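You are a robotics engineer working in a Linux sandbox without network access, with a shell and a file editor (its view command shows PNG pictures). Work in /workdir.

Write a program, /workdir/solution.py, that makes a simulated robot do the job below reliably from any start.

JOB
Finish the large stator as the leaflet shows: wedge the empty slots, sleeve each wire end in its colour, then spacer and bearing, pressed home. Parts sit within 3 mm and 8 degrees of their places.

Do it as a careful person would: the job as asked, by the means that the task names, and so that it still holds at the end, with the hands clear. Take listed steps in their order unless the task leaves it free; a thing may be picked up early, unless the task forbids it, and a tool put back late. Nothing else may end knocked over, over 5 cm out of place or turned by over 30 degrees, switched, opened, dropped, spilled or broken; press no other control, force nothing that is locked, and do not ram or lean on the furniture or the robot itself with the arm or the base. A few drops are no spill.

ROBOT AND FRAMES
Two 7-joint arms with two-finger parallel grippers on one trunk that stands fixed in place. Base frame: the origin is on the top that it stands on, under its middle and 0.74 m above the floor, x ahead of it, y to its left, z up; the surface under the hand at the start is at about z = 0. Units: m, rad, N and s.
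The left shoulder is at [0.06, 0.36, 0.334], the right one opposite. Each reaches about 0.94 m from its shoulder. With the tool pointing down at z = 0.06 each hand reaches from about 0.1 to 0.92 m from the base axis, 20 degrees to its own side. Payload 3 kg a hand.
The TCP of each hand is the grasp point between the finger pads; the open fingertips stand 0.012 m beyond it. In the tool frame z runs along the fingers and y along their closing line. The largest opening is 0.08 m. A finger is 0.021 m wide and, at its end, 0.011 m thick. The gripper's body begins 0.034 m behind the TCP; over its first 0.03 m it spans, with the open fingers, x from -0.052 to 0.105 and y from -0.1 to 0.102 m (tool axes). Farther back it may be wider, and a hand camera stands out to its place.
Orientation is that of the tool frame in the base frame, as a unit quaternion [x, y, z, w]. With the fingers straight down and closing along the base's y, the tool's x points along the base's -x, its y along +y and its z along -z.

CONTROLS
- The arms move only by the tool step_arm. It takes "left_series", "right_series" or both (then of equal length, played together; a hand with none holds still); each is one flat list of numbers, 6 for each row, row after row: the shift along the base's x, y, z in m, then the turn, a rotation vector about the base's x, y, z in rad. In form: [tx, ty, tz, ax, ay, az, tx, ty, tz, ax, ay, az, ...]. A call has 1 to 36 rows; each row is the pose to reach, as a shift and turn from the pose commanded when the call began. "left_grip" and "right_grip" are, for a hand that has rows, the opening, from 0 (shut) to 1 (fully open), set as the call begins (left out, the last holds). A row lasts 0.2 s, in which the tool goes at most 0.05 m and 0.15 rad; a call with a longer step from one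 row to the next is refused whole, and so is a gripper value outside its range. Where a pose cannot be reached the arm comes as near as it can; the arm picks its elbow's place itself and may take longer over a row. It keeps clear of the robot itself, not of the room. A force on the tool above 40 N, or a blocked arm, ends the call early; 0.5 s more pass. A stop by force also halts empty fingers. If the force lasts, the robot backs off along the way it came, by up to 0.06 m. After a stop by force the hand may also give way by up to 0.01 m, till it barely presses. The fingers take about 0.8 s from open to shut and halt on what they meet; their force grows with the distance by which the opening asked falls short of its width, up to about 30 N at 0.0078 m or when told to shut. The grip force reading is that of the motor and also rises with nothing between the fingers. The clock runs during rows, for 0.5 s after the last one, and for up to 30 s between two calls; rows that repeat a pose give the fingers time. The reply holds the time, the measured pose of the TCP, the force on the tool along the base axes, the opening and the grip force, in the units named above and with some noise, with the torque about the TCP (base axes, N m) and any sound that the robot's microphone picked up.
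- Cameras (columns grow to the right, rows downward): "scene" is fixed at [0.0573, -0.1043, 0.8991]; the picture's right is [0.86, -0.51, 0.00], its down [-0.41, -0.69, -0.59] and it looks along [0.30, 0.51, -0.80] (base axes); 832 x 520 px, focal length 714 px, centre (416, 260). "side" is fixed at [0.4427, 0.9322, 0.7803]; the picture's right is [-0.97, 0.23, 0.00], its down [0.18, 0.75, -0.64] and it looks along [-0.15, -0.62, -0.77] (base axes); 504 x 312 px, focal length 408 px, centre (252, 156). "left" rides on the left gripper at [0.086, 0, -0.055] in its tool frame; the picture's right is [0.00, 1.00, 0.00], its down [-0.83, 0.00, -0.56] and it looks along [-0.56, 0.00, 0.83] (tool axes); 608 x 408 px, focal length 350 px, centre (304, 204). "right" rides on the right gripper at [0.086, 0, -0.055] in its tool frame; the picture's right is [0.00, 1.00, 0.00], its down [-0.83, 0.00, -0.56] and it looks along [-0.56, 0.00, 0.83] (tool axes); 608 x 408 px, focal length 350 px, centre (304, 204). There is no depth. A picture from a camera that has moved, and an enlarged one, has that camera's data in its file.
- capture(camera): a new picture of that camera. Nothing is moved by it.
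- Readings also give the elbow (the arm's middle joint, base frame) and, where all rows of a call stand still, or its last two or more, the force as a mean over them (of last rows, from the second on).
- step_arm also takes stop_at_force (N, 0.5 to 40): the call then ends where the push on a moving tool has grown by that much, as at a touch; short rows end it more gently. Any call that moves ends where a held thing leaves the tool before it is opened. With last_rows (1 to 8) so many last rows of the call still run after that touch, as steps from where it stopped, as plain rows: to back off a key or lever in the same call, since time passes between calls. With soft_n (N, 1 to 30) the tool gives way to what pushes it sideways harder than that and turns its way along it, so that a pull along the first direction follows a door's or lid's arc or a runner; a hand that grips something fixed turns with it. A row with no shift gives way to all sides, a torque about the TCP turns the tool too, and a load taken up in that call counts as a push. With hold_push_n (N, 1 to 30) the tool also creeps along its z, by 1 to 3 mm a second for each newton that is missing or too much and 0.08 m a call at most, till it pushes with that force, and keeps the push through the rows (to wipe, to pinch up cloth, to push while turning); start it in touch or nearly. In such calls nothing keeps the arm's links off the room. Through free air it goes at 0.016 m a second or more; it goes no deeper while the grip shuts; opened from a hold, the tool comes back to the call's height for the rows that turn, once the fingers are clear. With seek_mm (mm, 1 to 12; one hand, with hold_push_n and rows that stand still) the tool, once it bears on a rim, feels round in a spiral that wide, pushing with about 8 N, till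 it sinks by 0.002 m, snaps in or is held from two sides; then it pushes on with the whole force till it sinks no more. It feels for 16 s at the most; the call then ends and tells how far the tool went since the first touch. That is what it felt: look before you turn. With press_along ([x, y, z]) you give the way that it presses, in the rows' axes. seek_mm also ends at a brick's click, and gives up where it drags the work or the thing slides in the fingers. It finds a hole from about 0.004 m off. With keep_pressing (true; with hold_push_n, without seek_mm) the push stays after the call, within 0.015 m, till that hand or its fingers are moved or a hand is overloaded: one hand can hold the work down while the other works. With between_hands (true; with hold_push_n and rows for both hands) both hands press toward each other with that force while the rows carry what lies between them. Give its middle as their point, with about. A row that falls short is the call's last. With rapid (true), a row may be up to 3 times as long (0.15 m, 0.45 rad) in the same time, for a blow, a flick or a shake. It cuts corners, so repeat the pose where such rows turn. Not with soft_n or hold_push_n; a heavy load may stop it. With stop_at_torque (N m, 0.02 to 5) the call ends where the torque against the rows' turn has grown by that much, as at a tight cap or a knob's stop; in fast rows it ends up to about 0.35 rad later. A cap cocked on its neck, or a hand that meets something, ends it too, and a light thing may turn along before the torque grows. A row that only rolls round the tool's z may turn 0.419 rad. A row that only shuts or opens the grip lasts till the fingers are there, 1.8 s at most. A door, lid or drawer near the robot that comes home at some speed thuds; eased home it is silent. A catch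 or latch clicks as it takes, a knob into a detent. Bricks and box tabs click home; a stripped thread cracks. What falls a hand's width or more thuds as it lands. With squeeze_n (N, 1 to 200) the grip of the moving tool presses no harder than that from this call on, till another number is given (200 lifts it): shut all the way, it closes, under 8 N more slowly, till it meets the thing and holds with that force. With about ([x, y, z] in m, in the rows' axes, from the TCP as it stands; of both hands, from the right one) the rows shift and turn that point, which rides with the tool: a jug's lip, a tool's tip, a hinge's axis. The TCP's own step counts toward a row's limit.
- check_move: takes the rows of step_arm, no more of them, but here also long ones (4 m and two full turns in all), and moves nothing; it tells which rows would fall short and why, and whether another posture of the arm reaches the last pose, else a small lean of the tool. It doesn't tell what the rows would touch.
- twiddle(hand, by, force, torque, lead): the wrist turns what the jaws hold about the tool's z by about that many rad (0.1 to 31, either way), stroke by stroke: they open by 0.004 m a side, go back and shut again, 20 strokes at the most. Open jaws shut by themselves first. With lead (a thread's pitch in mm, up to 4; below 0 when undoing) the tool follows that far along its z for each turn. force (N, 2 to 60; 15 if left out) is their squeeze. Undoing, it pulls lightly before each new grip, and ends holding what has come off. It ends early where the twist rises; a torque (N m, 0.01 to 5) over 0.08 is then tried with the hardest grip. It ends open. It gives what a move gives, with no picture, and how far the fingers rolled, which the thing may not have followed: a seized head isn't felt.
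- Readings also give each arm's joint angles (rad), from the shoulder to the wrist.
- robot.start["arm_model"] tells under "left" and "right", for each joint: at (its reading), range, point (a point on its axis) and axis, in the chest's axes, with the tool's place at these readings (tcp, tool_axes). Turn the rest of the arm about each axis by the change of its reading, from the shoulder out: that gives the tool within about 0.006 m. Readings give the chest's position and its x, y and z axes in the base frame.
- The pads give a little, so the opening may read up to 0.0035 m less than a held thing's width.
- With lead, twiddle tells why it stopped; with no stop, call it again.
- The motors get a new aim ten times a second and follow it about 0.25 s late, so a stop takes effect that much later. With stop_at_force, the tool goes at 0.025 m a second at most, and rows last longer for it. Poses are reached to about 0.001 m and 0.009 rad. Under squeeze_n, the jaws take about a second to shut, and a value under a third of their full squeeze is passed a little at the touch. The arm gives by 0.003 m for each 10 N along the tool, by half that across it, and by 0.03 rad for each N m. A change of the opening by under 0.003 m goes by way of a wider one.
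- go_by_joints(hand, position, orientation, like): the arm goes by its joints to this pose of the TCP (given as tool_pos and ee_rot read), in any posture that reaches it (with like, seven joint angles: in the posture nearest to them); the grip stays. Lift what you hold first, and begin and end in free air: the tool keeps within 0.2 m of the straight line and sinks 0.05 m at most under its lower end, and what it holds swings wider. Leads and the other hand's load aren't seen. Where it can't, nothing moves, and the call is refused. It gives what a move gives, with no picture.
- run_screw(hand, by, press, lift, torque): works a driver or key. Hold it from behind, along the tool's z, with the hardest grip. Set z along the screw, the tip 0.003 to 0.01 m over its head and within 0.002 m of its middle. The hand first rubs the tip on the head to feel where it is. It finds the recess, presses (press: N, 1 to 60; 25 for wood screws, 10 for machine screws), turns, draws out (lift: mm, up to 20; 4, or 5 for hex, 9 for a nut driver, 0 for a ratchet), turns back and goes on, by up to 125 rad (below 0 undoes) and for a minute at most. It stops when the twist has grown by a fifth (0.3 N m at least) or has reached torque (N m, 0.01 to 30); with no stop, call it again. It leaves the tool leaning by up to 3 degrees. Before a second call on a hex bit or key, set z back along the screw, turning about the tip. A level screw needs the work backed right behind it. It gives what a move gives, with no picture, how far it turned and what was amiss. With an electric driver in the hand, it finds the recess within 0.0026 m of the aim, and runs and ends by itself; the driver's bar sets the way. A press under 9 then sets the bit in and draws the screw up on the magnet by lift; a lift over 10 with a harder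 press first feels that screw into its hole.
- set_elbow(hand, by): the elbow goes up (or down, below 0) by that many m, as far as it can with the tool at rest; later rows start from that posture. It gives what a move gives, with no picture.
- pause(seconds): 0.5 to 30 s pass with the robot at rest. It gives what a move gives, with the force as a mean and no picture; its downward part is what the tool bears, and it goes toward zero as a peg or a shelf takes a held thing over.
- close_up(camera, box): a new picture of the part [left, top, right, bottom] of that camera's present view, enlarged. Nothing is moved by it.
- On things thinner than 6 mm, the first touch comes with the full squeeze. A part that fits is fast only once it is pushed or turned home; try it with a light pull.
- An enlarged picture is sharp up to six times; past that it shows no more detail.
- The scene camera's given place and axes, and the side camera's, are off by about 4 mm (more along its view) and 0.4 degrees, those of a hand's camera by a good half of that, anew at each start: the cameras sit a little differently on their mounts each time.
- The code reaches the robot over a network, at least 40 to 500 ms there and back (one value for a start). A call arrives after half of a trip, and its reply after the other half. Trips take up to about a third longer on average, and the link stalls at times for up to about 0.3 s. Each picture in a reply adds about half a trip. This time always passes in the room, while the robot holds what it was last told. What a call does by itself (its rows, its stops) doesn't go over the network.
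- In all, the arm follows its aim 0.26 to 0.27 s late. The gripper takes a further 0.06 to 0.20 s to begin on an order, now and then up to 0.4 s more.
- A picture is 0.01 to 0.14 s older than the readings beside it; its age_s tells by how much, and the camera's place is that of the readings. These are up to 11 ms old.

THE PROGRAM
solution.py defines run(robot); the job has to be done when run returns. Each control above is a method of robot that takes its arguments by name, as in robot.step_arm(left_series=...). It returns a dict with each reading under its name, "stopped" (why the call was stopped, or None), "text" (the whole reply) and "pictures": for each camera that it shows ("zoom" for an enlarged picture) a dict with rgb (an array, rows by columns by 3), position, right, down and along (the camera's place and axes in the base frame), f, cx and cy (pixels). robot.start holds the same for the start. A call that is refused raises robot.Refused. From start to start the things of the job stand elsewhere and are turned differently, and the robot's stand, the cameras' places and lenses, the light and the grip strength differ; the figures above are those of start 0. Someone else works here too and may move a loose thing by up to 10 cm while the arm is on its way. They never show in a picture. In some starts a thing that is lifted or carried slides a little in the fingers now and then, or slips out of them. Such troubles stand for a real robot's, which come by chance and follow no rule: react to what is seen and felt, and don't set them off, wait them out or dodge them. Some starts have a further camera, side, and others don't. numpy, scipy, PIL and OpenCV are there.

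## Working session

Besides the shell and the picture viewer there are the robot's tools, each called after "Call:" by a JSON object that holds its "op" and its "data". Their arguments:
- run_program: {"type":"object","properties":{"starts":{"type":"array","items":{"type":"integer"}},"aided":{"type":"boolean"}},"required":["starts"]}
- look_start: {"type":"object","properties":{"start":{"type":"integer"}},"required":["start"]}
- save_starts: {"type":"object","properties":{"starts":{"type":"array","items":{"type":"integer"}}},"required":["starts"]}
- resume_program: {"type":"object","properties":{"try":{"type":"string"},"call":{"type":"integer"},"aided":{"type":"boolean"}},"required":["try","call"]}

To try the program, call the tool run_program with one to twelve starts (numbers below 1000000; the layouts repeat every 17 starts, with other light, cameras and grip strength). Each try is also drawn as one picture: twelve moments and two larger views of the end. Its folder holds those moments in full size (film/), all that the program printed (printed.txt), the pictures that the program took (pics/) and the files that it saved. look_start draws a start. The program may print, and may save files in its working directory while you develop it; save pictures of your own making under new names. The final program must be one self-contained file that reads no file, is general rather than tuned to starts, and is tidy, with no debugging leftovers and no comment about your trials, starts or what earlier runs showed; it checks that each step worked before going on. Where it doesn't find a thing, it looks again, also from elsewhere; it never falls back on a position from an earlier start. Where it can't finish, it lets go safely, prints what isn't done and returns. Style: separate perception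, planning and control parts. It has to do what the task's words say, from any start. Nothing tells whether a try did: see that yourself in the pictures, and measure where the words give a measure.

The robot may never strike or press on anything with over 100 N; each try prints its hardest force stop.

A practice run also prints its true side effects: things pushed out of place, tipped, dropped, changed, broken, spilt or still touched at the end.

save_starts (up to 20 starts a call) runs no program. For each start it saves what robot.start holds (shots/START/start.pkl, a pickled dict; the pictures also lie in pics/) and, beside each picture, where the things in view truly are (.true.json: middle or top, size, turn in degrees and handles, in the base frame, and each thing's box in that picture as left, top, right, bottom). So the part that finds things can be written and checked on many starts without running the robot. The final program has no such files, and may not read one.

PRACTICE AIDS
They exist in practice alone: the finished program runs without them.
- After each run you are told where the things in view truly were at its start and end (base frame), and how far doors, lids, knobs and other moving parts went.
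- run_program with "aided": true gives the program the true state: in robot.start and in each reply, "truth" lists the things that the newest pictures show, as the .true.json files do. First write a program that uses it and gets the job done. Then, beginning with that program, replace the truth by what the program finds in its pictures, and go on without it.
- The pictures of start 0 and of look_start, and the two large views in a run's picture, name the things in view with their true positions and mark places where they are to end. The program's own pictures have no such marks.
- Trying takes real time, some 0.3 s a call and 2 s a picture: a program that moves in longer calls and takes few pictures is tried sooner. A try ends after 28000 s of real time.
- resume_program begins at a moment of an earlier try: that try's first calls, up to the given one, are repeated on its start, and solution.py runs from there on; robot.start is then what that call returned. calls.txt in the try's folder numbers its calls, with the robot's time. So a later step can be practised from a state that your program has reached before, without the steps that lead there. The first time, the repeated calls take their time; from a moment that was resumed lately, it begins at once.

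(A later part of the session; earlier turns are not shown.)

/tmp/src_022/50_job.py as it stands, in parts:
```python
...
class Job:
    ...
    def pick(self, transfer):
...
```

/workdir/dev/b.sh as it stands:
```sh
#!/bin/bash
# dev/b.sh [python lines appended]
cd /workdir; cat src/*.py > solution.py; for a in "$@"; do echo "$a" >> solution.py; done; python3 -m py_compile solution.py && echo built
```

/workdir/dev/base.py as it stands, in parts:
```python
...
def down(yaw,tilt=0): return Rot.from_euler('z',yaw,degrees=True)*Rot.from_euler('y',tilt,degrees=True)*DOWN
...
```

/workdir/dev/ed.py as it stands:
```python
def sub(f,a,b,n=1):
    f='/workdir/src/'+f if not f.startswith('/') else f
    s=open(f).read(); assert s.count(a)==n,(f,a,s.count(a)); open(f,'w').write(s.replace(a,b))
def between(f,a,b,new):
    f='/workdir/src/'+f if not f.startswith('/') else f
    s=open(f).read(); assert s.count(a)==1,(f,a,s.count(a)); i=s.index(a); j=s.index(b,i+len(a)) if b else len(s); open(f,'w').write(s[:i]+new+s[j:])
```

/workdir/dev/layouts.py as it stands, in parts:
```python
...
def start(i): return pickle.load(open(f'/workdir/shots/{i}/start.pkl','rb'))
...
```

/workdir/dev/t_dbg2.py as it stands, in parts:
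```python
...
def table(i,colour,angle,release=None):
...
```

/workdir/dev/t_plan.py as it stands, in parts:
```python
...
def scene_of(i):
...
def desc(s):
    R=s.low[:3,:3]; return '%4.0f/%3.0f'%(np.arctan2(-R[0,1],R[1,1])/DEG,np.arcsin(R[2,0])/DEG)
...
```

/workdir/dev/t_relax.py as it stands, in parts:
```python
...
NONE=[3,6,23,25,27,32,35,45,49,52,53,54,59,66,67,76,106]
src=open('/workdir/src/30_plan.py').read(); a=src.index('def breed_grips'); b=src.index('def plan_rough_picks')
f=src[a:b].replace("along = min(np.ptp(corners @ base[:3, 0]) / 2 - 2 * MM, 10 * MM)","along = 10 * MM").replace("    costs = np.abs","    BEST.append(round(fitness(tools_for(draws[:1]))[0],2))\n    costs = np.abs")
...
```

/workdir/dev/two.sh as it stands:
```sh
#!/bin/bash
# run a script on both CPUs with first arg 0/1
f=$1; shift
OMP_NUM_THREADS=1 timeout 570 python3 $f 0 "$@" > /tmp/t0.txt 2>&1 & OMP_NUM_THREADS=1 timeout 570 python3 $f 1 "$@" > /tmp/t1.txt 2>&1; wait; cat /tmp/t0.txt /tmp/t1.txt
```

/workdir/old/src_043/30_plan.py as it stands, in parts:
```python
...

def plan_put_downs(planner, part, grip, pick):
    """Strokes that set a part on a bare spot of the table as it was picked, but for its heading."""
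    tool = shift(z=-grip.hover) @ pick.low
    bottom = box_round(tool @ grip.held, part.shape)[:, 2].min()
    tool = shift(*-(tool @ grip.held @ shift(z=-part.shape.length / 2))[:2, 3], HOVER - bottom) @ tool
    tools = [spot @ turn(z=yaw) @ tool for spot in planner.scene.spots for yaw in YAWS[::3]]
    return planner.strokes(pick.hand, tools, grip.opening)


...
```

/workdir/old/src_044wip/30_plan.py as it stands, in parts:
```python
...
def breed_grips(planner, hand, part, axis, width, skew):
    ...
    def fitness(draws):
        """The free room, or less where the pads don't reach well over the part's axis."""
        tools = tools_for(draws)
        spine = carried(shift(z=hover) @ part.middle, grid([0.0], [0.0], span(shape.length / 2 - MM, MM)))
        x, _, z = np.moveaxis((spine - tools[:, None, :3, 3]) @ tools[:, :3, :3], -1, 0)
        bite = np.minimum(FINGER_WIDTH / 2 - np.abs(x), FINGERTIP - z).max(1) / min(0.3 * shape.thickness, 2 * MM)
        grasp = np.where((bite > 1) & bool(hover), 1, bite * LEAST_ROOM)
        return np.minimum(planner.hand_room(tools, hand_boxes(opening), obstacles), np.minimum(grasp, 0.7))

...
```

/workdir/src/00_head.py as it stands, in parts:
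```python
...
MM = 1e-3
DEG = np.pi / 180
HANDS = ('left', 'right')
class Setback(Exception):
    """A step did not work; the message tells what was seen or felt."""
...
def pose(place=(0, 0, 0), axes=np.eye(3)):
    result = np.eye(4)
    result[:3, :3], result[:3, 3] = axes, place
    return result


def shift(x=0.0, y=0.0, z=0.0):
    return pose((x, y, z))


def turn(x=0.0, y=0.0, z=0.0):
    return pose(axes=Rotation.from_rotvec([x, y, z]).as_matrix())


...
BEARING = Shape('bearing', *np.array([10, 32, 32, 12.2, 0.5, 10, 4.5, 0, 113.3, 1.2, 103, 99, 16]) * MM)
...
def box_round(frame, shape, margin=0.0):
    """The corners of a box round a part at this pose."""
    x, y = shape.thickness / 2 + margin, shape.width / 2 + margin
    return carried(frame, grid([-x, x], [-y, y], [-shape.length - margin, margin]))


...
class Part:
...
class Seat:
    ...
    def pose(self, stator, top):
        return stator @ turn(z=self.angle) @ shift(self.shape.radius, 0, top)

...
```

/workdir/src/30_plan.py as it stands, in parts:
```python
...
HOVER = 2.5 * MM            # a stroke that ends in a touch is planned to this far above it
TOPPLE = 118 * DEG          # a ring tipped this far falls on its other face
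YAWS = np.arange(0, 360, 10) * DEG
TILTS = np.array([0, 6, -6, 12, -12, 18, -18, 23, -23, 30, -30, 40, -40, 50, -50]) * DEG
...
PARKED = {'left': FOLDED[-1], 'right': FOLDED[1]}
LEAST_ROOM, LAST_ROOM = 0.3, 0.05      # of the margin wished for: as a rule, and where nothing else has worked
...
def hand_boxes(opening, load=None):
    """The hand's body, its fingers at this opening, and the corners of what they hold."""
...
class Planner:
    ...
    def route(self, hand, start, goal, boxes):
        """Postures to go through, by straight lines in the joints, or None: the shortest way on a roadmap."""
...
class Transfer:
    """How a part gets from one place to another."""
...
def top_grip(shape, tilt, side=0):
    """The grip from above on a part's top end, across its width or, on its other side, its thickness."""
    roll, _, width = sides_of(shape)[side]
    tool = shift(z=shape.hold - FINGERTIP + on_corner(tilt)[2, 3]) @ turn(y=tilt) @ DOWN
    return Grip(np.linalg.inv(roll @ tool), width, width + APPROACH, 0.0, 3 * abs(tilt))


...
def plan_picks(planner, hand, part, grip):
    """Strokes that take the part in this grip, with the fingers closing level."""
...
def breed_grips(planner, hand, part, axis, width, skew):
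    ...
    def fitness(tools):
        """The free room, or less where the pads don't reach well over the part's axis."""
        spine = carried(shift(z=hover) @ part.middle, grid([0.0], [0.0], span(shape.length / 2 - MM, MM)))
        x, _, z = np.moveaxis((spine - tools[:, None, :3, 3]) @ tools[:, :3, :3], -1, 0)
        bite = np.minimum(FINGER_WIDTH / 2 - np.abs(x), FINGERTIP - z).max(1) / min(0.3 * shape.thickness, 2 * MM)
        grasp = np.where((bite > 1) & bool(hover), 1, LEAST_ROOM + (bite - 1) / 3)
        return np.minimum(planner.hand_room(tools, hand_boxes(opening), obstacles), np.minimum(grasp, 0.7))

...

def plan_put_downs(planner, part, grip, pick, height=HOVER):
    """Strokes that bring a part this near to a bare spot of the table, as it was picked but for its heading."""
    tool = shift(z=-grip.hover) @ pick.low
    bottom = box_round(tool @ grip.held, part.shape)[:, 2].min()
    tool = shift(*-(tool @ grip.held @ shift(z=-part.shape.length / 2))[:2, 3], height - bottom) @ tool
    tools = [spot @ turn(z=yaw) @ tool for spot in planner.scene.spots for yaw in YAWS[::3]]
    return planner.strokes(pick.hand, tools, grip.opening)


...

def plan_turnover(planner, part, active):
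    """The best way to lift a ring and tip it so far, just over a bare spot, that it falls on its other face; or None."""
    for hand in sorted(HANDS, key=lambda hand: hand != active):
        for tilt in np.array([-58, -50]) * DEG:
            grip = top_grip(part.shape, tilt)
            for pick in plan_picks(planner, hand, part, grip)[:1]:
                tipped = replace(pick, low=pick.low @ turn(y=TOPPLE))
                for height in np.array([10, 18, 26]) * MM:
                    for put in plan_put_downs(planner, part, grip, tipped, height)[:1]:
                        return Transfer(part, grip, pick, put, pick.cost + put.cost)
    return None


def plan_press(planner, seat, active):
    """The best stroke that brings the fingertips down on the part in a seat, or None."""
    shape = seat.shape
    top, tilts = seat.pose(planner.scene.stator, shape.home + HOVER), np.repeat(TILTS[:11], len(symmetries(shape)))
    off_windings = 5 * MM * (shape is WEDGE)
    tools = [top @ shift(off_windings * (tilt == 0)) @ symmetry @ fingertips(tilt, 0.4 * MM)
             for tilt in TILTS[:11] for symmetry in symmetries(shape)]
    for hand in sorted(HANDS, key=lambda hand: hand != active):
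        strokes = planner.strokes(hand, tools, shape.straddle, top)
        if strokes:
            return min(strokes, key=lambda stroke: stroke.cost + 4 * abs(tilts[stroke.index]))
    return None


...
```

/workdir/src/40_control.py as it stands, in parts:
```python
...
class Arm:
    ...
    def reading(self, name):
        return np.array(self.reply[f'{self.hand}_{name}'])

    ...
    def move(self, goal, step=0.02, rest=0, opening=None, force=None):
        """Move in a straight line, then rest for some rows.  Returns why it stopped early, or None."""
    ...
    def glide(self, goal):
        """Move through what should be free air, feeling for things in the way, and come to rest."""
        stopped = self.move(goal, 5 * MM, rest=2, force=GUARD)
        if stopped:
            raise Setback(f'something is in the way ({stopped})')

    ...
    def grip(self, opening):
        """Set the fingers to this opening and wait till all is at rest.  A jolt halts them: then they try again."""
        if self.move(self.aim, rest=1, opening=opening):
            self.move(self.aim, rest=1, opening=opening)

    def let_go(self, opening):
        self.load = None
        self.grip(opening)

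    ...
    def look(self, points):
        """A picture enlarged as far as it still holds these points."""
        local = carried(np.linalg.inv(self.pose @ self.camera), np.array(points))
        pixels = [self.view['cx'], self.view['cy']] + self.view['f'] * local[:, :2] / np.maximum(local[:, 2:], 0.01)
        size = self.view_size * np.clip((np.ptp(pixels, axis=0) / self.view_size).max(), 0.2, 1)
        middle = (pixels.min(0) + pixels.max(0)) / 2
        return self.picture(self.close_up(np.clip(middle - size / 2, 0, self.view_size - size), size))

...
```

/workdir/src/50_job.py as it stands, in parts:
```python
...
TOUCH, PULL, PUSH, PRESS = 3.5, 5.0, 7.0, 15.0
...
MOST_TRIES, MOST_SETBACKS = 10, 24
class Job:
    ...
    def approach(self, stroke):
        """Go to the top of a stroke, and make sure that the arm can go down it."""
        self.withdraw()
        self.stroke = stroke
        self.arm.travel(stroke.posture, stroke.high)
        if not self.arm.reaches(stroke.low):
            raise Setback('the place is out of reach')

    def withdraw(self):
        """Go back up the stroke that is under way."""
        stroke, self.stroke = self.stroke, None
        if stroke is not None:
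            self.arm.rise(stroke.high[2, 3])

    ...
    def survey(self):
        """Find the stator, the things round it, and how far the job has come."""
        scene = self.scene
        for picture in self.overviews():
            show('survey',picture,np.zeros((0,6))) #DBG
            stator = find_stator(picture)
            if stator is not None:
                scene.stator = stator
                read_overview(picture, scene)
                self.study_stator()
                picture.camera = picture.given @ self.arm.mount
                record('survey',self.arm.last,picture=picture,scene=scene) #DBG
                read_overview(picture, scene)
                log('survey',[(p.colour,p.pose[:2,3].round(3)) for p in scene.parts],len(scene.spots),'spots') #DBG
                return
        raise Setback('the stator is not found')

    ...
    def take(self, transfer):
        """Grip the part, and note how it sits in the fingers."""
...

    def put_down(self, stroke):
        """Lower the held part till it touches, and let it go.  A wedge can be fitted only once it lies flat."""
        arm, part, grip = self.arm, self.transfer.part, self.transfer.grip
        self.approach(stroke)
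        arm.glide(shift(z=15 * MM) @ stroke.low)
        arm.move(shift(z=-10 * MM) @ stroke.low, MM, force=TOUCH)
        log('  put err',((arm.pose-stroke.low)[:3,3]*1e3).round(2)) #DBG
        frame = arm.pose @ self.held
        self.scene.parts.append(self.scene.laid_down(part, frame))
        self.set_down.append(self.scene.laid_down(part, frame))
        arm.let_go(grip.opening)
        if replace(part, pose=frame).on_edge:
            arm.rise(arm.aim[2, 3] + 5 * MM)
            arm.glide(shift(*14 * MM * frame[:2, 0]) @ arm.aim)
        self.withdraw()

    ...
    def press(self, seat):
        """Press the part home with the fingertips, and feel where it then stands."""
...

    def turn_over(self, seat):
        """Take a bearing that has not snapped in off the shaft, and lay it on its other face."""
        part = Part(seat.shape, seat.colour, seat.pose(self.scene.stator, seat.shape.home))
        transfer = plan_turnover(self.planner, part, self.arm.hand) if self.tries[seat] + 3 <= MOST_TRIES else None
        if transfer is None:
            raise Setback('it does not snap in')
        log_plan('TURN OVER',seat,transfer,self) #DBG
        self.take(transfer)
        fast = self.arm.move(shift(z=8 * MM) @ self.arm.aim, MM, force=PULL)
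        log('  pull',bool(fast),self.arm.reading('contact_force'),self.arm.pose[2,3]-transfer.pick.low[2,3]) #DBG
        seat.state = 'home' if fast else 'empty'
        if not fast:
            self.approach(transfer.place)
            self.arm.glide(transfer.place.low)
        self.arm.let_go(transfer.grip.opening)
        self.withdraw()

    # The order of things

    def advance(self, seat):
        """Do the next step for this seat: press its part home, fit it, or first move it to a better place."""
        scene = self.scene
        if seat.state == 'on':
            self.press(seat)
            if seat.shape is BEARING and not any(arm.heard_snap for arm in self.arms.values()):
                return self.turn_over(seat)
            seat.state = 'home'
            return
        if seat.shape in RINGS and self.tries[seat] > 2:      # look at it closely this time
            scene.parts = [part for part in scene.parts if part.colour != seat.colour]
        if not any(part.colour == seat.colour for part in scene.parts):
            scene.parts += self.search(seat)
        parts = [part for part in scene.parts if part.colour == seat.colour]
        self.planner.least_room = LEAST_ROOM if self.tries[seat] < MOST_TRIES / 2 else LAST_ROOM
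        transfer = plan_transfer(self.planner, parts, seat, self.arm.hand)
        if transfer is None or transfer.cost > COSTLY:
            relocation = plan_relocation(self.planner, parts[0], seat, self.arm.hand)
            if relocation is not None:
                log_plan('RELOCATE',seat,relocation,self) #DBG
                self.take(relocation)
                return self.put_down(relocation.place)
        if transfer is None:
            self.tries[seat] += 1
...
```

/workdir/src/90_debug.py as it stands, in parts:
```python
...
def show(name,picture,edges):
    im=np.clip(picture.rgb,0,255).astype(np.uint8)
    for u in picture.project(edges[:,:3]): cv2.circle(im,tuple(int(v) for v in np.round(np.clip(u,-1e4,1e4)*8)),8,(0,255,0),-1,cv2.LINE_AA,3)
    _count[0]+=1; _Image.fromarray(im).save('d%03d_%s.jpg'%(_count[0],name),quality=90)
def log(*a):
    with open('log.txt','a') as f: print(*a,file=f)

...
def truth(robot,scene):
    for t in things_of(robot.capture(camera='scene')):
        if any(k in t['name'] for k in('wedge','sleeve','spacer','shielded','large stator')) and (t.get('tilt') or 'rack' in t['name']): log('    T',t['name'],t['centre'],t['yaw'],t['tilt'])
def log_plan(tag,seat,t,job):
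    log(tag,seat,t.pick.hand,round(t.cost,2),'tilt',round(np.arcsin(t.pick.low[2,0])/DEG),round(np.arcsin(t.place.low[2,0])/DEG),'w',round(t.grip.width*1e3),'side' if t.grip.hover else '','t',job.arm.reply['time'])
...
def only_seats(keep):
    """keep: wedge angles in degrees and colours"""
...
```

```bash
cd /workdir; cat > /tmp/e5.py <<'EOF'
exec(open('/workdir/dev/ed.py').read())
sub('30_plan.py','LEAST_ROOM + (bite - 1) / 3)','bite * LEAST_ROOM)')
sub('50_job.py','''        self.planner.least_room = LEAST_ROOM if self.tries[seat] < MOST_TRIES / 2 else LAST_ROOM
''','')
sub('50_job.py','''        scene = self.scene
        if seat.state == 'on':
''','''        scene = self.scene
        self.planner.least_room = LEAST_ROOM if self.tries[seat] < MOST_TRIES / 2 else LAST_ROOM
        if seat.state == 'on':
''')
EOF
python3 /tmp/e5.py; cat dev/t_plan.py; cat dev/t_cache.py | head -30
```

```text
exec(open('/workdir/dev/lib.py').read())
EXTRA={1:dict(st=(.36,.47),lf=(.598,.408,-88)),12:dict(st=(.36,.47),lf=(.5975,.49,-90))}
def scene_of(i):
    T=layout(i); sc=Scene()
    for t in T:
        c=t['centre']; n=t['name']; f=shift(c[0],c[1])
        if n=='large stator': sc.stator=f
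        if n=='stator leaflet': sc.leaflet=f@turn(z=(t['yaw']+90)*DEG)@shift(-.0965)
        if n=='slot wedge': sc.parts.append(Part(WEDGE,'white',f@turn(z=t['yaw']*DEG)@shift(z=.034)))
        if n.endswith(' sleeve'): sc.parts.append(Part(SLEEVE,n.split()[0],f@turn(z=t['yaw']*DEG)@shift(z=.046)))
        if n=='brass spacer': sc.parts.append(Part(SPACER,'brass',f@shift(z=.012)))
        if n=='shielded bearing': sc.parts.append(Part(BEARING,'steel',f@shift(z=.010)))
    for sh in(WEDGE,SLEEVE):
        P=[p for p in sc.parts if p.shape is sh]; m=np.mean([p.pose[:3,3] for p in P],0); sc.racks.append(pose([m[0],m[1],0],P[0].pose[:3,:3]))
    if i in EXTRA:
        sc.stator=shift(*EXTRA[i]['st']); l=EXTRA[i]['lf']; sc.leaflet=shift(*l[:2])@turn(z=(l[2]+90)*DEG)@shift(-.0965)
    sc.seats=[Seat(WEDGE,'white',a*DEG) for a in(180,0,90,270)]+[Seat(SLEEVE,c,a) for c,a in zip(SLEEVE_COLOURS,WIRE_ANGLES)]+[Seat(SPACER,'brass',0),Seat(BEARING,'steel',0)]
    P=grid(span(.25,.05),span(.25,.05),[0.])+sc.stator[:3,3]; ob=obstacles_of(sc)
    sc.spots=[pose(p) for p in P[(cdist(P[:,:2],ob[:,:2])-ob[:,3]).min(1)>.05] if p[0]>.18 and p[0]<.52]
    return sc
def desc(s):
    R=s.low[:3,:3]; return '%4.0f/%3.0f'%(np.arctan2(-R[0,1],R[1,1])/DEG,np.arcsin(R[2,0])/DEG)
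if __name__=='__main__':
  for i in map(int,sys.argv[1:]):
    sc=scene_of(i); st=start(i); pl=Planner(st,sc); t=time.time()
    q=pl.postures; q.update(left=np.array([0,-.7,0,2.5,0,1.2,0]),right=PARKED['right']); act='left'; sc.seats.insert(2,sc.seats.pop(0)); sc.seats=order_seats(pl,sc.seats); s=str([round(x.angle/DEG) for x in sc.seats[:4]])
    class R: start=st
    cam=Arm(R,'left',pl).camera; s+=' S'+''.join(str(len(pl.strokes('left',[pose(p,[[0,1,0],[1,0,0],[0,0,-1]])@np.linalg.inv(cam)],.08,shortest=0))) for p in SURVEY_PLACES)
    for seat in sc.seats:
      for again in range(2):
        P=[p for p in sc.parts if p.colour==seat.colour]
        if not P: break
        b=plan_transfer(pl,P,seat,act); rel=b is None
        if rel: b=plan_relocation(pl,P[0],seat,act)
        if not b: s+=' %s:NONE'%seat.colour; sc.parts.remove(P[0]); break
        if b.pick.hand!=act: s+=' park%d'%len(pl.route(act,q[act],PARKED[act],hand_boxes(.02)) or []); q[act]=PARKED[act]
        act=b.pick.hand; w=b.grip.width; r1=pl.route(act,q[act],b.pick.posture,hand_boxes(w+.01)); sc.parts.remove(b.part); r2=pl.route(act,b.pick.posture,b.place.posture,hand_boxes(w,box_round(b.grip.held,seat.shape,.004))); q[act]=b.place.posture
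        s+=' %s%s:%s%s%s %.1f %s%s%s'%('REL'*rel,seat.colour[:3],act[0].upper(),desc(b.pick).split('/')[1].strip(),'t' if w<.004 else '',b.cost,len(r1 or []),len(r2 or []),'s'*int(b.pick.high[2,3]<.17)+'S'*int(b.place.high[2,3]<.17))
        if not rel: break
        sc.parts.append(Part(seat.shape,seat.colour,shift(z=-HOVER)@b.place.low@b.grip.held))
      seat.state='home'
      if seat.shape in RINGS:
        p=plan_press(pl,seat,act); s+=' p%s'%('NONE' if p is None else p.hand[0]+desc(p).split('/')[1].strip()+' %.1f'%p.cost)
    print(i,s,'%.0fs'%(time.time()-t),flush=True)
exec(open('/workdir/dev/t_find.py').read().split("if __name__")[0])
k=int(sys.argv[1]); out=[]
for n,(s,scene,over,pics,T) in enumerate(fallen('040')):
    if n%2!=k: continue
    first=[r for _,r in recs(s+'/r*_survey')][0]['scene']
    for t in T:
        c=np.array(t['centre']); shape,colour=KIND[t['name']]; r=np.hypot(*(c-scene.stator[:3,3])[:2])
        if r<.06 and (abs(c[2]-.094)<.002 or abs(c[2]-.059)<.002): continue
        if t['tilt'] in(0,180) and shape is not WEDGE: part=Part(shape,colour,shift(*c)@shift(z=shape.length/2)); note='up'
        else:
            P=[p for p in (pics if r<.07 else [])+over if p.shows(c[None],20)[0] and (scene.ground(L:=np.linspace(c,p.camera[:3,3],60)[1:])<L[:,2]+.012).all()][:3]
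            fits=find_loose(P,shape,colour,c,np.array([.003,.003,.003])) if P else []
            fits=[f for f in fits if np.linalg.norm(f[1].middle[:3,3]-c)<.004 and abs(abs(np.arccos(f[1].pose[2,2])/DEG-90)-abs(t['tilt']-90))<10]
            if not fits: print(s,t['name'],'unseen',len(P),round(r,3),t['tilt'],flush=True); continue
            part=fits[0][1]; part.pose=shift(*(c-part.middle[:3,3]))@part.pose; note='%.2f'%fits[0][0]
            part.leaning=part.pose[:3,2]@part.levelled[:3,2]<np.cos(8*DEG)
            if not part.leaning: part.pose=part.levelled
        out.append((int(s.split('start')[1]),scene.stator,scene.leaflet,scene.racks,[(x.shape.name,x.colour,x.angle) for x in scene.seats],scene.spots,[(p.shape.name,p.colour,p.pose) for p in first.parts],(shape.name,colour,part.pose,part.leaning),t))
pickle.dump(out,open('/workdir/dev/cache%d.pkl'%k,'wb')); print(len(out))
```

```bash
cd /workdir; cat src/20_find.py | sed -n '1,400p'
```

```text
# ==========================================================================
# Perception: the things of the job
# ==========================================================================

FIXED = 1e-6           # the prior of a number that is not to be fitted
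GOOD_STATOR = 0.35     # the least edge score of the stator
WORK_RADIUS = 0.45     # the parts are sought this far round the stator


def ring_distance(u, v, inner, outer):
    return np.abs(np.hypot(u, v) - (inner + outer) / 2) - (outer - inner) / 2


def match_shape(picture, colour, heights, distance, size, step, yaws=(0.0,), count=4, scene=None):
    """The best places (score, pose) where a colour fills a level shape at these heights, and not its surroundings.

    distance(u, v) is the signed distance from the shape's outline; size bounds the shape.
    With a scene, the heights are those over its ground, and only the green table round the stator counts.
    """
    xs = np.arange(0.0, 0.75, step)
    ys = np.arange(-0.45, 0.90, step) if scene is None else scene.stator[1, 3] + span(WORK_RADIUS, step)
    points = grid(xs, ys, [0.0]).reshape(len(xs), len(ys), 3)
    if scene is not None:
        points[..., 2] = scene.ground(points)
    seen = np.min([picture.is_colour(colour, points + [0, 0, height]) for height in heights], 0)
    x, y = np.meshgrid(span(size + 8 * step, step), span(size + 8 * step, step), indexing='ij')
    scores, best_yaw = np.full(seen.shape, -np.inf), np.zeros(seen.shape)
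    for yaw in yaws:
        away = distance(x * np.cos(yaw) + y * np.sin(yaw), y * np.cos(yaw) - x * np.sin(yaw)) / step
        inside, around = away < 0, (away > 1.5) & (away < 7)
        score = cv2.filter2D(seen, -1, inside / inside.sum() - around / around.sum(), borderType=cv2.BORDER_CONSTANT)
        best_yaw[score > scores] = yaw
        scores = np.maximum(scores, score)
    if scene is not None:
        away = np.linalg.norm(points[..., :2] - scene.stator[:2, 3], axis=-1)
        table = np.maximum(picture.is_colour('table', points), points[..., 2] > 0)
        scores -= 0.5 * away
        scores[(away < STATOR_RADIUS) | (away > WORK_RADIUS) | (cv2.blur(table, x.shape) < 0.25)] = -np.inf
        if scene.leaflet is not None:
            u, v, _ = np.moveaxis(carried(np.linalg.inv(scene.leaflet), points), -1, 0)
            scores[(u > 0) & (np.abs(v) < LEAFLET_WIDTH / 2)] = -np.inf
    matches = []
    for _ in range(count):
        i, j = np.unravel_index(scores.argmax(), scores.shape)
        matches.append((scores[i, j], pose(points[i, j]) @ turn(z=best_yaw[i, j])))
        scores[np.hypot(*np.meshgrid(xs - xs[i], ys - ys[j], indexing='ij')) < size] = -np.inf
    return matches


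def find_stator(picture):
    """The large stator: a copper ring whose rim, wedges and collars lie as in the model."""
    matches = match_shape(picture, 'copper', [WINDING_TOP], lambda u, v: ring_distance(u, v, 24 * MM, 49 * MM),
                          50 * MM, 2 * MM)
    views = {picture: stator_edges()[::2]}
    score, frame = best(search_level(views, frame, 6 * MM, MM, span(45 * DEG, 3 * DEG)) for _, frame in matches)
    log('stator score',round(score,2)) #DBG
    return frame if score > GOOD_STATOR else None


def find_leaflet(picture, stator):
    """The middle of the foot of the leaflet behind the stator, with x pointing into it."""
    def table_round_foot(u, v):
        inward = np.minimum(u, LEAFLET_WIDTH / 2 - np.abs(v))
        return np.where((u > 16 * MM) | (inward < -16 * MM), np.nan, inward)

    matches = match_shape(picture, 'table', [0.0], table_round_foot, LEAFLET_WIDTH / 2 + 20 * MM, 3 * MM,
                          span(40 * DEG, 1.5 * DEG), 3)
    0 and log('leaflet',[(round(s,2),f[:2,3].round(3)) for s,f in matches]) #DBG
    matches = [frame for score, frame in matches
               if score > 0.6 and carried(np.linalg.inv(frame), stator[:3, 3])[0] < -STATOR_RADIUS]
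    return min(matches, key=lambda frame: gap(frame, stator), default=None)


def marks_of(shape):
    """Points, in a part's frame, that show its colour: along its body, or on its face if it is a ring."""
    if shape in RINGS:
        return arc((0, 0, 0), (shape.width + shape.bore) / 4)[:, :3]
    return grid([0.0], span(0.15 * shape.width, 0.15 * shape.width), -np.linspace(6, 24, 7) * MM)


def colour_share(picture, part):
    """The share of the part that shows its colour.  The flanks of a standing wedge are in the shade: its top counts."""
    marks = marks_of(part.shape) * [1, 1, 0.06 if part.shape is WEDGE and part.upright else 1]
    return picture.is_colour(part.colour, carried(part.pose, marks)).mean()


def likeness(pictures, part):
    """How well the part's edges and colour, at its pose, agree with the pictures: from 0 to 1."""
    views = views_of(pictures, part.shape, part.pose, part.plain)
    edges = sum(edge_score(picture, placed(part.pose, edges)) for picture, edges in views.items())
    return max(edges, 0) * sum(colour_share(picture, part) for picture in pictures) / max(len(pictures), 1) ** 2


def find_racks(picture, stator):
    """The wooden racks round the stator, and the wedges and sleeves that stand in them."""
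    matches = match_shape(picture, 'wood', [RACK_TOP - MM],
                          lambda u, v: box_distance(u, v, RACK_LENGTH / 2, RACK_WIDTH / 2),
                          RACK_LENGTH / 2 + 4 * MM, 2 * MM, np.arange(0, 180, 3) * DEG)
    0 and log('racks',[(round(s,2),f[:2,3].round(3)) for s,f in matches]) #DBG
    outline = np.vstack([line((-RACK_LENGTH / 2, s * RACK_WIDTH / 2, 0), (RACK_LENGTH / 2, s * RACK_WIDTH / 2, 0), 30)
                         for s in (-1, 1)]
                        + [line((s * RACK_LENGTH / 2, -RACK_WIDTH / 2, 0), (s * RACK_LENGTH / 2, RACK_WIDTH / 2, 0), 12)
                           for s in (-1, 1)]) + [0, 0, RACK_TOP - MM, 0, 0, 0]
    racks, parts = [], []
    for score, rack in matches:
        if score < 0.55 or not 0.09 < gap(rack, stator) < WORK_RADIUS:
            continue
        _, rack = refine({picture: outline}, rack, [3 * MM, 3 * MM, FIXED, FIXED, FIXED, 3 * DEG],
                         (4 * MM, 3 * MM, 2 * MM))
        racks.append(rack)
        for station in RACK_STATIONS:
            guesses = [Part(shape, colour, rack @ shift(station + dx, dy, shape.stored))
                       for shape, colour in [(WEDGE, 'white')] + [(SLEEVE, colour) for colour in SLEEVE_COLOURS]
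                       for dx, dy in grid(span(2 * MM, MM), span(2 * MM, 2 * MM))]
            shares = [colour_share(picture, guess) - 10 * gap(guess.pose, rack @ shift(station)) for guess in guesses]
            0 and log('  station',{c:round(max(s for s,g in zip(shares,guesses) if g.colour==c),2) for c in ('white',)+SLEEVE_COLOURS}) #DBG
            part = guesses[np.argmax(shares)]
            views = views_of([picture], part.shape, part.pose, part.plain)
            if max(shares) > 0.6 and search_level(views, part.pose, 2 * MM, 0.5 * MM)[0] > 0.42:
                parts.append(part)
    return racks, parts


def guess_upright(picture, scene, shape, colour):
    """Guesses at where a part stands on end."""
    def outline(u, v):
        if shape in RINGS:
            return ring_distance(u, v, shape.bore / 2 + 0.5 * MM, shape.width / 2 - 0.5 * MM)
        return box_distance(u, v, shape.thickness / 2, shape.width / 2)

    heights = shape.length * np.array([1.0] if shape in RINGS else [0.15, 0.85])
    yaws = np.arange(0, 180, 30) * DEG if shape is WEDGE else (0.0,)
    matches = match_shape(picture, colour, heights, outline, max(shape.width / 2, 10 * MM), MM, yaws, 16, scene)
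    return [Part(shape, colour, frame @ shift(z=shape.length)) for score, frame in matches if score > 0.2]


def guess_lying(picture, scene, shape, colour):
    """Guesses at where a part lies on its side, or a wedge on its edge."""
    guesses = []
    for roll, height, width in sides_of(shape):
        matches = match_shape(picture, colour, [height if shape is WEDGE else height / 2],
                              lambda u, v: box_distance(u, v, shape.length / 2, width / 2),
                              max(shape.length, width) / 2 + 2 * MM, MM, np.arange(0, 180, 10) * DEG, 12, scene)
        lying = shift(shape.length / 2, 0, height / 2) @ turn(y=np.pi / 2) @ roll
        guesses += [Part(shape, colour, frame @ lying) for score, frame in matches if score > 0.2]
    return guesses


def attitudes_of(shape):
    """Turns that cover the ways in which a part can point, leaving aside which end is which."""
    pointings = [turn(z=yaw) @ turn(y=lean) for lean in np.arange(0, 91, 15) * DEG
                 for yaw in np.linspace(0, 2 * np.pi, max(round(24 * np.sin(lean)), 1), endpoint=False)
                 if lean < 80 * DEG or yaw < np.pi]
    rolls = np.arange(0, 180, 30) * DEG if shape is WEDGE else (0.0,)
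    return [pointing @ turn(z=roll) for pointing in pointings for roll in rolls]


def guess_anyhow(pictures, shape, colour, centre, reach, before):
    """Guesses at a part that may point any way, with its middle within reach of the centre, the best first.

    The pictures vote for the points in space that have its colour, and those from before vote against them.
    """
    step = 1.5 * MM
    axes = [middle + span(most + (shape.length + shape.width) / 2, step) for middle, most in zip(centre, reach)]
    points, size = grid(*axes), [len(axis) for axis in axes]
    votes = sum(sign / len(group) * picture.is_colour(colour, points.reshape(*size, 3))
                for sign, group in ((1, pictures), (-1, before)) for picture in group)
    within = np.flatnonzero((np.abs(points - centre) <= reach).all(1))
    nearby = uniform_filter(votes, round(shape.width / step)).ravel()[within]
    places, guesses = within[np.argsort(-nearby)[:20000]], []
    for attitude in attitudes_of(shape):
        frame = attitude @ shift(z=shape.length / 2)
        cells = np.round(carried(frame, marks_of(shape)[::2]) / step).astype(int) @ [size[1] * size[2], size[2], 1]
        shares = votes.ravel()[places[:, None] + cells].mean(1)
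        likely = np.argsort(-shares)[:1500 if shape in RINGS else 200]
        middles = points[places[likely]]
        first = shift(*middles[0]) @ frame
        scores = shares[likely] * sum(picture.edge_scores(placed(first, edges), middles - middles[0], MM)
                                      for picture, edges in views_of(pictures, shape, first).items())
        guesses.append((scores.max(), Part(shape, colour, shift(*middles[scores.argmax()]) @ frame)))
    return [guess for _, guess in sorted(guesses, key=lambda guess: -guess[0])]


def find_ring(picture, scene, shape, colour):
    """The spacer or the bearing, if it lies flat on the bare table."""
    views = {picture: np.vstack([arc((0, 0, 0), shape.width / 2, 36), arc((0, 0, 0), shape.bore / 2, 24)])}
    candidates = [(0.62, None)]
    for part in guess_upright(picture, scene, shape, colour):
        score, part.pose = search_level(views, part.pose, 4 * MM, 0.5 * MM)
        if not scene.ground(carried(part.pose, views[picture][:, :3])).any():
            candidates.append((score * colour_share(picture, part), part))
    return best(candidates)[1]


def find_bare_spots(picture, stator):
    """Places near the stator where a hand's breadth of the table is bare."""
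    spots = grid(span(0.25, 0.05), span(0.25, 0.05), [0.0]) + stator[:3, 3] * [1, 1, 0]
    patch = grid(span(40 * MM, 4 * MM), span(40 * MM, 4 * MM), [0.0])
    return [pose(spot) for spot in spots[picture.is_colour('table', spots[:, None] + patch).mean(1) > 0.97]]


def read_overview(picture, scene):
    """Put the leaflet, racks, waiting parts and bare spots that a picture from above shows into the scene."""
    leaflet = find_leaflet(picture, scene.stator)
    scene.leaflet = scene.leaflet if leaflet is None else leaflet
    scene.racks, scene.parts = find_racks(picture, scene.stator)
    rings = [find_ring(picture, scene, SPACER, 'brass'), find_ring(picture, scene, BEARING, 'steel')]
    scene.parts += [ring for ring in rings if ring]
    scene.spots = find_bare_spots(picture, scene.stator)
```

```bash
cd /workdir; cat src/25_measure.py; cat > dev/t_turn.py <<'EOF'
exec(open('/workdir/dev/t_plan.py').read().split("if __name__")[0])
for i in [0,1,3,5,7,12,2,6,8,15][int(sys.argv[1])::2]:
    sc=scene_of(i); pl=Planner(start(i),sc); pl.postures.update(left=np.array([0,-.7,0,2.5,0,1.2,0]),right=PARKED['right']); t0=time.time()
    for s in sc.seats: s.state='home'
    sc.parts=[]; seat=sc.seats[-1]; part=Part(BEARING,'steel',seat.pose(sc.stator,BEARING.home))
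    t=plan_turnover(pl,part,'left')
    if t is None: print(i,None,'%.0fs'%(time.time()-t0)); continue
    f=t.place.low@t.grip.held; r=pl.route(t.pick.hand,t.pick.posture,t.place.posture,hand_boxes(.032,box_round(t.grip.held,BEARING,.004)))
    print(i,t.pick.hand,desc(t.pick),desc(t.place),'z of part',f[:3,2],'bottom',box_round(f,BEARING)[:,2].min().round(3),'cost %.1f'%t.cost,len(r or []),'%.0fs'%(time.time()-t0),flush=True)
EOF
dev/two.sh dev/t_turn.py
```

```text
def calibrate(pictures, stator):
    """The stator's pose and the camera's mount, from pictures of the stator from several sides."""
    edges = stator_edges()
    stator = shift(z=-stator[2, 3]) @ stator
    sigma = np.array([10 * MM, 10 * MM, FIXED, FIXED, FIXED, 5 * DEG] + [3 * MM] * 3 + [0.3 * DEG] * 3)

    def model(numbers, picture):
        picture.camera = picture.given @ nudge(numbers[6:])
        return placed(stator @ nudge(numbers), edges)

    rough = [search_level({picture: edges[::2]}, stator, 9 * MM, 0.75 * MM, span(3 * DEG, 1.5 * DEG))[1]
             for picture in pictures]
    seen = [picture.project(carried(frame, edges[::10, :3])) for picture, frame in zip(pictures, rough)]

    def gaps(numbers):
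        points = [model(numbers, picture)[::10, :3] for picture in pictures]
        return np.concatenate([(picture.project(at) - pixels).ravel() / picture.scale(at).mean() / (3 * MM)
                               for picture, at, pixels in zip(pictures, points, seen)] + [numbers / sigma])

    numbers = least_squares(gaps, np.zeros(12), x_scale=sigma, loss='soft_l1').x
    numbers = fit_edges(pictures, model, sigma, np.array([2, 1.5, 1, 0.7, 0.5, 0.4]) * MM, numbers)
    score = min(edge_score(picture, model(numbers, picture)) for picture in pictures)
    log('calibrate',(numbers*1e3).round(2),[round(float(edge_score(p, model(numbers, p))),2) for p in pictures]) #DBG
    if score < GOOD_STATOR:
        raise Setback('the stator is not where it was seen')
    return stator @ nudge(numbers), nudge(numbers[6:])


def measure_stator(picture, stator):
    """The stator's pose from close by."""
    edges = stator_edges()
    edges = edges[picture.shows(placed(stator, edges)[:, :3], 8)]
    if len(edges) < 40:
        raise Setback('the stator is out of view')
    _, frame = search_level({picture: edges[::2]}, stator, 6 * MM, 0.75 * MM, span(4 * DEG, 2 * DEG))
    score, frame = refine({picture: edges}, frame, [MM, MM, 0.5 * MM, FIXED, FIXED, DEG])
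    log('  stator',round(score,2),((frame-stator)[:3,3]*1e3).round(2),round(frame[2,3]*1e3,2),(rotation_between(stator,frame)/DEG).round(2)[2]) #DBG
    show('stator',picture,placed(frame,edges)) #DBG
    if score < GOOD_STATOR:
        raise Setback('the stator is not where it was seen')
    return frame


def along_sight(picture, point, aside, reach, step):
    """Shifts of a point: level ones, and up and down the picture's line of sight."""
    sight = point - picture.camera[:3, 3]
    offsets = grid(span(aside, step), span(aside, step), span(reach, step))
    return offsets + offsets[:, 2:] * [sight[0] / sight[2], sight[1] / sight[2], 0]


def measure_part(pictures, part):
    """The pose of a part that is about to be gripped.  With a second picture its height is measured too."""
    shape, frame, depth, first = part.shape, part.pose, part.plain, len(pictures) == 1
    views = views_of(pictures, shape, frame, depth)
    if first:
        yaws = span(6 * DEG, 3 * DEG) if shape is WEDGE or not part.upright else (0.0,)
        _, frame = search_level(views, frame, 7 * MM, 0.35 * MM, yaws)
    else:
        offsets = along_sight(pictures[0], frame[:3, 3], 0.5 * MM, 4 * MM, 0.5 * MM)
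        _, frame = search_shifts(views, frame, offsets, 0.3 * MM)
    if part.upright:
        turns = [FIXED] * 3 if shape in RINGS else [DEG, DEG, 2 * DEG if shape is WEDGE else FIXED]
    else:
        turns = np.where(np.abs(frame[2, :3]) > 0.7, 2 * DEG, FIXED)
    score, frame = refine(views_of(pictures, shape, frame, depth), frame, [MM, MM, 0.05 * MM if first else MM, *turns])
    share = colour_share(pictures[0], Part(shape, part.colour, frame))
    log('  part',part.colour,round(score,2),round(share,2),((frame-part.pose)[:3,3]*1e3).round(2),(rotation_between(part.pose,frame)/DEG).round(2)) #DBG
    show('part',pictures[-1],placed(frame,views_of(pictures,shape,frame,depth)[pictures[-1]])) #DBG
    if score * (1 + share) / 2 < 0.35:
        raise Setback('the part is not where it was seen')
    return frame


def ends_of(part):
    """The part's pose, and for a wedge that lies also the pose with its ends changed over."""
    flips = (0, np.pi) if part.shape is WEDGE and not part.upright else (0,)
    return [part.middle @ turn(y=flip) @ shift(z=part.shape.length / 2) for flip in flips]


def rate_guess(picture, guess):
    """The (score, part) that fits best when a guess is shifted and turned on the ground."""
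    shape, fits = guess.shape, []
    yaws = span(3, 1) * (30 if guess.upright and shape is not WEDGE else 5) * DEG
    offsets = grid(span(7 * MM, MM), span(7 * MM, MM), [0.0])
    for end in ends_of(guess):
        trials = [yawed(end @ shift(z=-shape.length / 2), yaw) @ shift(z=shape.length / 2) for yaw in yaws]
        _, frame = best(search_shifts(views_of([picture], shape, trial, guess.plain), trial, offsets, 0.6 * MM)
                        for trial in trials)
        turns = np.where(np.abs(frame[2, :3]) > 0.7, 4 * DEG, FIXED) * [1, 1, 1 if shape is WEDGE else FIXED]
        _, frame = refine(views_of([picture], shape, frame, guess.plain), frame, [2 * MM, 2 * MM, FIXED, *turns])
        fits.append(replace(guess, pose=frame))
    return best((likeness([picture], part), part) for part in fits)


def measure_loose(pictures, scene, seat, centre, reach, before=()):
    """The (score, part) for a seat's part that has fallen within reach of the centre, from pictures from several sides.

    What the pictures from before show as well does not count.
    """
    shape, fits = seat.shape, []
    sigma = [2 * MM, 2 * MM, 2 * MM, 10 * DEG, 10 * DEG, 15 * DEG if shape is WEDGE else FIXED]
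    for guess in guess_anyhow(pictures, shape, seat.colour, centre, reach, before)[:8]:
        for frame in ends_of(guess):
            for reaches in ((2.5, 2, 1.5), (1.2, 0.8, 0.6, 0.4)):
                _, frame = refine(views_of(pictures, shape, frame, guess.plain), frame, sigma, np.array(reaches) * MM)
            fits.append(replace(guess, pose=frame))
    score, part = best((likeness(pictures, part) - likeness(before, part), part) for part in fits)
    over_ground = box_round(part.levelled, shape)[:, 2].min() - scene.ground(part.middle[:3, 3])
    part.leaning = part.pose[:3, 2] @ part.levelled[:3, 2] < np.cos(8 * DEG) or (over_ground > 2.5 * MM and not part.upright)
    log('  loose',len(pictures),seat.colour,round(score,2),part.middle[:3,3].round(4),'axis',part.pose[:3,2].round(2),'y',part.pose[:3,1].round(2),part.leaning) #DBG
    [show('loose',p,placed(part.pose,e)) for p,e in list(views_of(pictures,shape,part.pose).items())[-2:]] #DBG
    return score, part if part.leaning else replace(part, pose=part.levelled)


def measure_held(picture, tool, shape, held, opening, touched):
    """How a part that sat like this in the tool sits there now.

    Between the fingers it can slide along its length and, at a touch, swing about the line between the pads.
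    """
    pivot = shift(*carried(held, np.array([0, 0, -min(5 * MM, shape.length / 2)])))

    def moved(slide, swing, aside=0.0, lean=0.0):
        return pivot @ shift(y=aside) @ turn(lean, swing) @ np.linalg.inv(pivot) @ held @ shift(z=slide)

    def edges_at(trial):
        edges = views_of([picture], shape, tool @ trial)[picture]
        _, y, z = carried(trial, edges[:, :3]).T
        return edges[(z > 18 * MM) | (np.abs(y) < opening / 2 - 0.4 * MM)]      # the pads hide the rest

    def fitted(slide, swing):
        edges = edges_at(moved(slide, swing))
        step = fit_edges([picture], lambda numbers, _: placed(tool @ moved(*numbers + [slide, swing, 0, 0]), edges),
                         [0.3 * MM, 2 * DEG, 0.4 * MM, 0.5 * DEG], np.array([1.0, 0.8, 0.6, 0.4]) * MM)
        found = moved(*step + [slide, swing, 0, 0])
        return edge_score(picture, placed(tool @ found, edges)), found

    slides, trials = np.arange(-6, 1, 0.4) * MM, []
    for swing in span((30 if touched else 2) * DEG, DEG):
        frame = tool @ moved(0, swing)
        scores = picture.edge_scores(placed(frame, edges_at(moved(0, swing))), slides[:, None] * frame[:3, 2], 0.2 * MM)
        trials.append((scores.max(), (slides[scores.argmax()], swing)))
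    unchanged, changed = fitted(0.0, 0.0), fitted(*best(trials)[1])
    score, found = best([unchanged, (min(changed[0] - 0.12, changed[0] / 1.3), changed[1])])
    log('  held',shape.name,touched,*[(round(s,2),((f-held)[:3,3]*1e3).round(2),(rotation_between(held,f)/DEG).round(1)) for s,f in(unchanged,changed)]) #DBG
    show('held',picture,placed(tool@found,edges_at(found))) #DBG
    if score < 0.2:
        raise Setback('the part is not seen in the fingers')
    return found


def find_seats(pictures, stator):
    """The seats in the order of the job, with each wire's colour read from its collar."""
    def share(colour, angle):
        points = carried(stator @ turn(z=angle), arc((SLEEVE.radius, 0, COLLAR_TOP), 4 * MM)[:, :3])
        return sum(picture.is_colour(colour, points).mean() for picture in pictures)

    shares = {colour: [share(colour, angle) for angle in WIRE_ANGLES] for colour in SLEEVE_COLOURS}
    log('collars',{c:np.round(s,1).tolist() for c,s in shares.items()}) #DBG
    colours = max(permutations(SLEEVE_COLOURS), key=lambda order: sum(shares[c][k] for k, c in enumerate(order)))
    return ([Seat(WEDGE, 'white', angle) for angle in SLOT_ANGLES[::3]]
            + [Seat(SLEEVE, colour, angle) for colour, angle in zip(colours, WIRE_ANGLES)]
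            + [Seat(SPACER, 'brass', 0.0), Seat(BEARING, 'steel', 0.0)])


def seat_state(pictures, stator, seat):
    """What the pictures show of a seat.  Whether a ring is home cannot be seen."""
    shape, candidates = seat.shape, []
    play = grid(span(0.6 * MM, 0.3 * MM), span(0.6 * MM, 0.3 * MM), [0.0])
    for top in np.arange(shape.home, shape.entry + shape.length - MM, 0.5 * MM):
        frame = seat.pose(stator, top)
        views = views_of(pictures, shape, frame, min(top - shape.entry, WEDGE.length))
        share = np.mean([colour_share(picture, Part(shape, seat.colour, frame)) for picture in pictures])
        score = share * search_shifts(views, frame, play, 0.15 * MM)[0]
        candidates.append((score, 'home' if top < shape.home + 1.2 * MM else 'on'))
    score, state = best((score * (1 if state == 'home' else 0.8), state) for score, state in candidates)
    log('  seat',seat,round(score,2),state) #DBG
    if score < (0.45 if shape is WEDGE else 0.2):
        return 'empty'
    return 'on' if shape in RINGS else state


0 None 0s
3 None 0s
7 None 0s
2 None 0s
8 None 0s
1 None 0s
5 None 0s
12 None 0s
6 None 0s
15 None 0s
```

```bash
cd /workdir; cat > /tmp/e6.py <<'EOF'
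exec(open('/workdir/dev/ed.py').read())
between('30_plan.py','def plan_turnover(','def plan_press(','''def plan_turnover(planner, part, active):
    """A way to lift a ring and set it on its rim on a bare spot, as steeply as the hand can lean; or None."""
    for hand in sorted(HANDS, key=lambda hand: hand != active):
        for tilt in np.array([-18, -12, -6, 0]) * DEG:
            grip = top_grip(part.shape, tilt)
            for pick in plan_picks(planner, hand, part, grip)[:1]:
                tipped = replace(pick, low=pick.low @ turn(y=STEEPEST - tilt))
                for put in plan_put_downs(planner, part, grip, tipped)[:1]:
                    return Transfer(part, grip, pick, put, pick.cost + put.cost)
    return None


''')
sub('30_plan.py','TOPPLE = 118 * DEG          # a ring tipped this far falls on its other face\n','STEEPEST = 48 * DEG         # tilt of the hand just over the table\n')
sub('30_plan.py','def plan_put_downs(planner, part, grip, pick, height=HOVER):\n    """Strokes that bring a part this near to a bare spot of the table, as it was picked but for its heading."""',
 'def plan_put_downs(planner, part, grip, pick):\n    """Strokes that lay a part on a bare spot of the table, as it was picked but for its heading."""')
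sub('30_plan.py','height - bottom) @ tool','HOVER - bottom) @ tool')
between('50_job.py','    def put_down(self, stroke):','        frame = arm.pose @ self.held','''    def touch_down(self, stroke):
        """Lower the held part till it touches."""
        self.approach(stroke)
        self.arm.glide(shift(z=15 * MM) @ stroke.low)
        self.arm.move(shift(z=-10 * MM) @ stroke.low, MM, force=TOUCH)
        log('  put err',((self.arm.pose-stroke.low)[:3,3]*1e3).round(2),self.arm.reading('contact_force')) #DBG

    def put_down(self, stroke):
        """Lay the held part down.  A wedge can be fitted only once it lies flat."""
        arm, part, grip = self.arm, self.transfer.part, self.transfer.grip
        self.touch_down(stroke)
''')
between('50_job.py','    def turn_over(self, seat):','    # The order of things','''    def turn_over(self, seat):
        """Try a bearing that gave no snap with a light pull.  If it comes off, roll it over its rim on the table."""
        part = Part(seat.shape, seat.colour, seat.pose(self.scene.stator, seat.shape.home))
        transfer = plan_turnover(self.planner, part, self.arm.hand) if self.tries[seat] + 2 <= MOST_TRIES else None
        if transfer is None:
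            raise Setback('it does not snap in')
        log_plan('TURN OVER',seat,transfer,self) #DBG
        self.take(transfer)
        arm = self.arm
        fast = arm.move(shift(z=8 * MM) @ arm.aim, 0.7 * MM, force=PULL)
        log('  pull',bool(fast),self.arm.reading('contact_force'),self.arm.pose[2,3]-transfer.pick.low[2,3]) #DBG
        if not fast:
            seat.state = 'empty'
            self.touch_down(transfer.place)
            arm.move(shift(*-35 * MM * arm.aim[:2, 2], -MM) @ arm.aim, 2 * MM, rest=2, force=PRESS)
            log('  rolled',arm.reply['stopped'],arm.reading('contact_force'),arm.width); truth(self.robot,self.scene); show('rolled',arm.look(box_round(arm.pose@self.held,BEARING,.03)),np.zeros((0,6))) #DBG
        arm.let_go(transfer.grip.opening)
        self.withdraw()
        truth(self.robot,self.scene) #DBG
        if not fast:
            raise Setback('it did not snap in, and has been turned over')

''')
sub('50_job.py','''                return self.turn_over(seat)
            seat.state''','''                self.turn_over(seat)
            seat.state''')
open('/workdir/src/90_debug.py','a').write('''def turn_test():
    only_seats({'brass','steel'}); press=Job.press; n=[0]
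    def skip(self,seat):
        if seat.shape is BEARING:
            n[0]+=1
            if n[0]==1: return log('PRESS SKIPPED')
        press(self,seat)
        if seat.shape is BEARING and any(a.heard_snap for a in self.arms.values()):
            log('SNAPPED; pull test')
            for a in self.arms.values(): a.heard_snap=False
    Job.press=skip
''')
EOF
python3 /tmp/e6.py; git diff --no-index --stat old/src_043 src | cat; grep -n "def plan_put_downs" -A2 old/src_043/30_plan.py; dev/two.sh dev/t_turn.py
```

```text
500:def plan_put_downs(planner, part, grip, pick):
501-    """Strokes that set a part on a bare spot of the table as it was picked, but for its heading."""
502-    tool = shift(z=-grip.hover) @ pick.low
0 left  180/-18   30/ 48 z of part [0.791 0.457 0.407] bottom 0.002 cost 0.4 1 1s
3 left  180/-18   -0/ 48 z of part [ 0.914 -0.     0.407] bottom 0.002 cost 0.3 1 1s
7 left  180/-18   90/ 48 z of part [0.    0.914 0.407] bottom 0.002 cost 0.4 1 1s
2 left  180/-18  -30/ 48 z of part [ 0.791 -0.457  0.407] bottom 0.002 cost 0.4 1 1s
8 left  180/-18   30/ 48 z of part [0.791 0.457 0.407] bottom 0.002 cost 0.4 1 1s
1 left  180/-18  -30/ 48 z of part [ 0.791 -0.457  0.407] bottom 0.002 cost 0.3 1 2s
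5 left  180/-18  -60/ 48 z of part [ 0.457 -0.791  0.407] bottom 0.002 cost 0.4 1 1s
12 left  180/-18  -60/ 48 z of part [ 0.457 -0.791  0.407] bottom 0.002 cost 0.4 1 1s
6 left  180/-18  -90/ 48 z of part [-0.    -0.914  0.407] bottom 0.002 cost 0.4 1 1s
15 left  180/-18  -60/ 48 z of part [ 0.457 -0.791  0.407] bottom 0.002 cost 0.4 1 1sbash: git: command not found
```

```bash
cd /workdir; dev/b.sh "turn_test()"
```

```text
built
```

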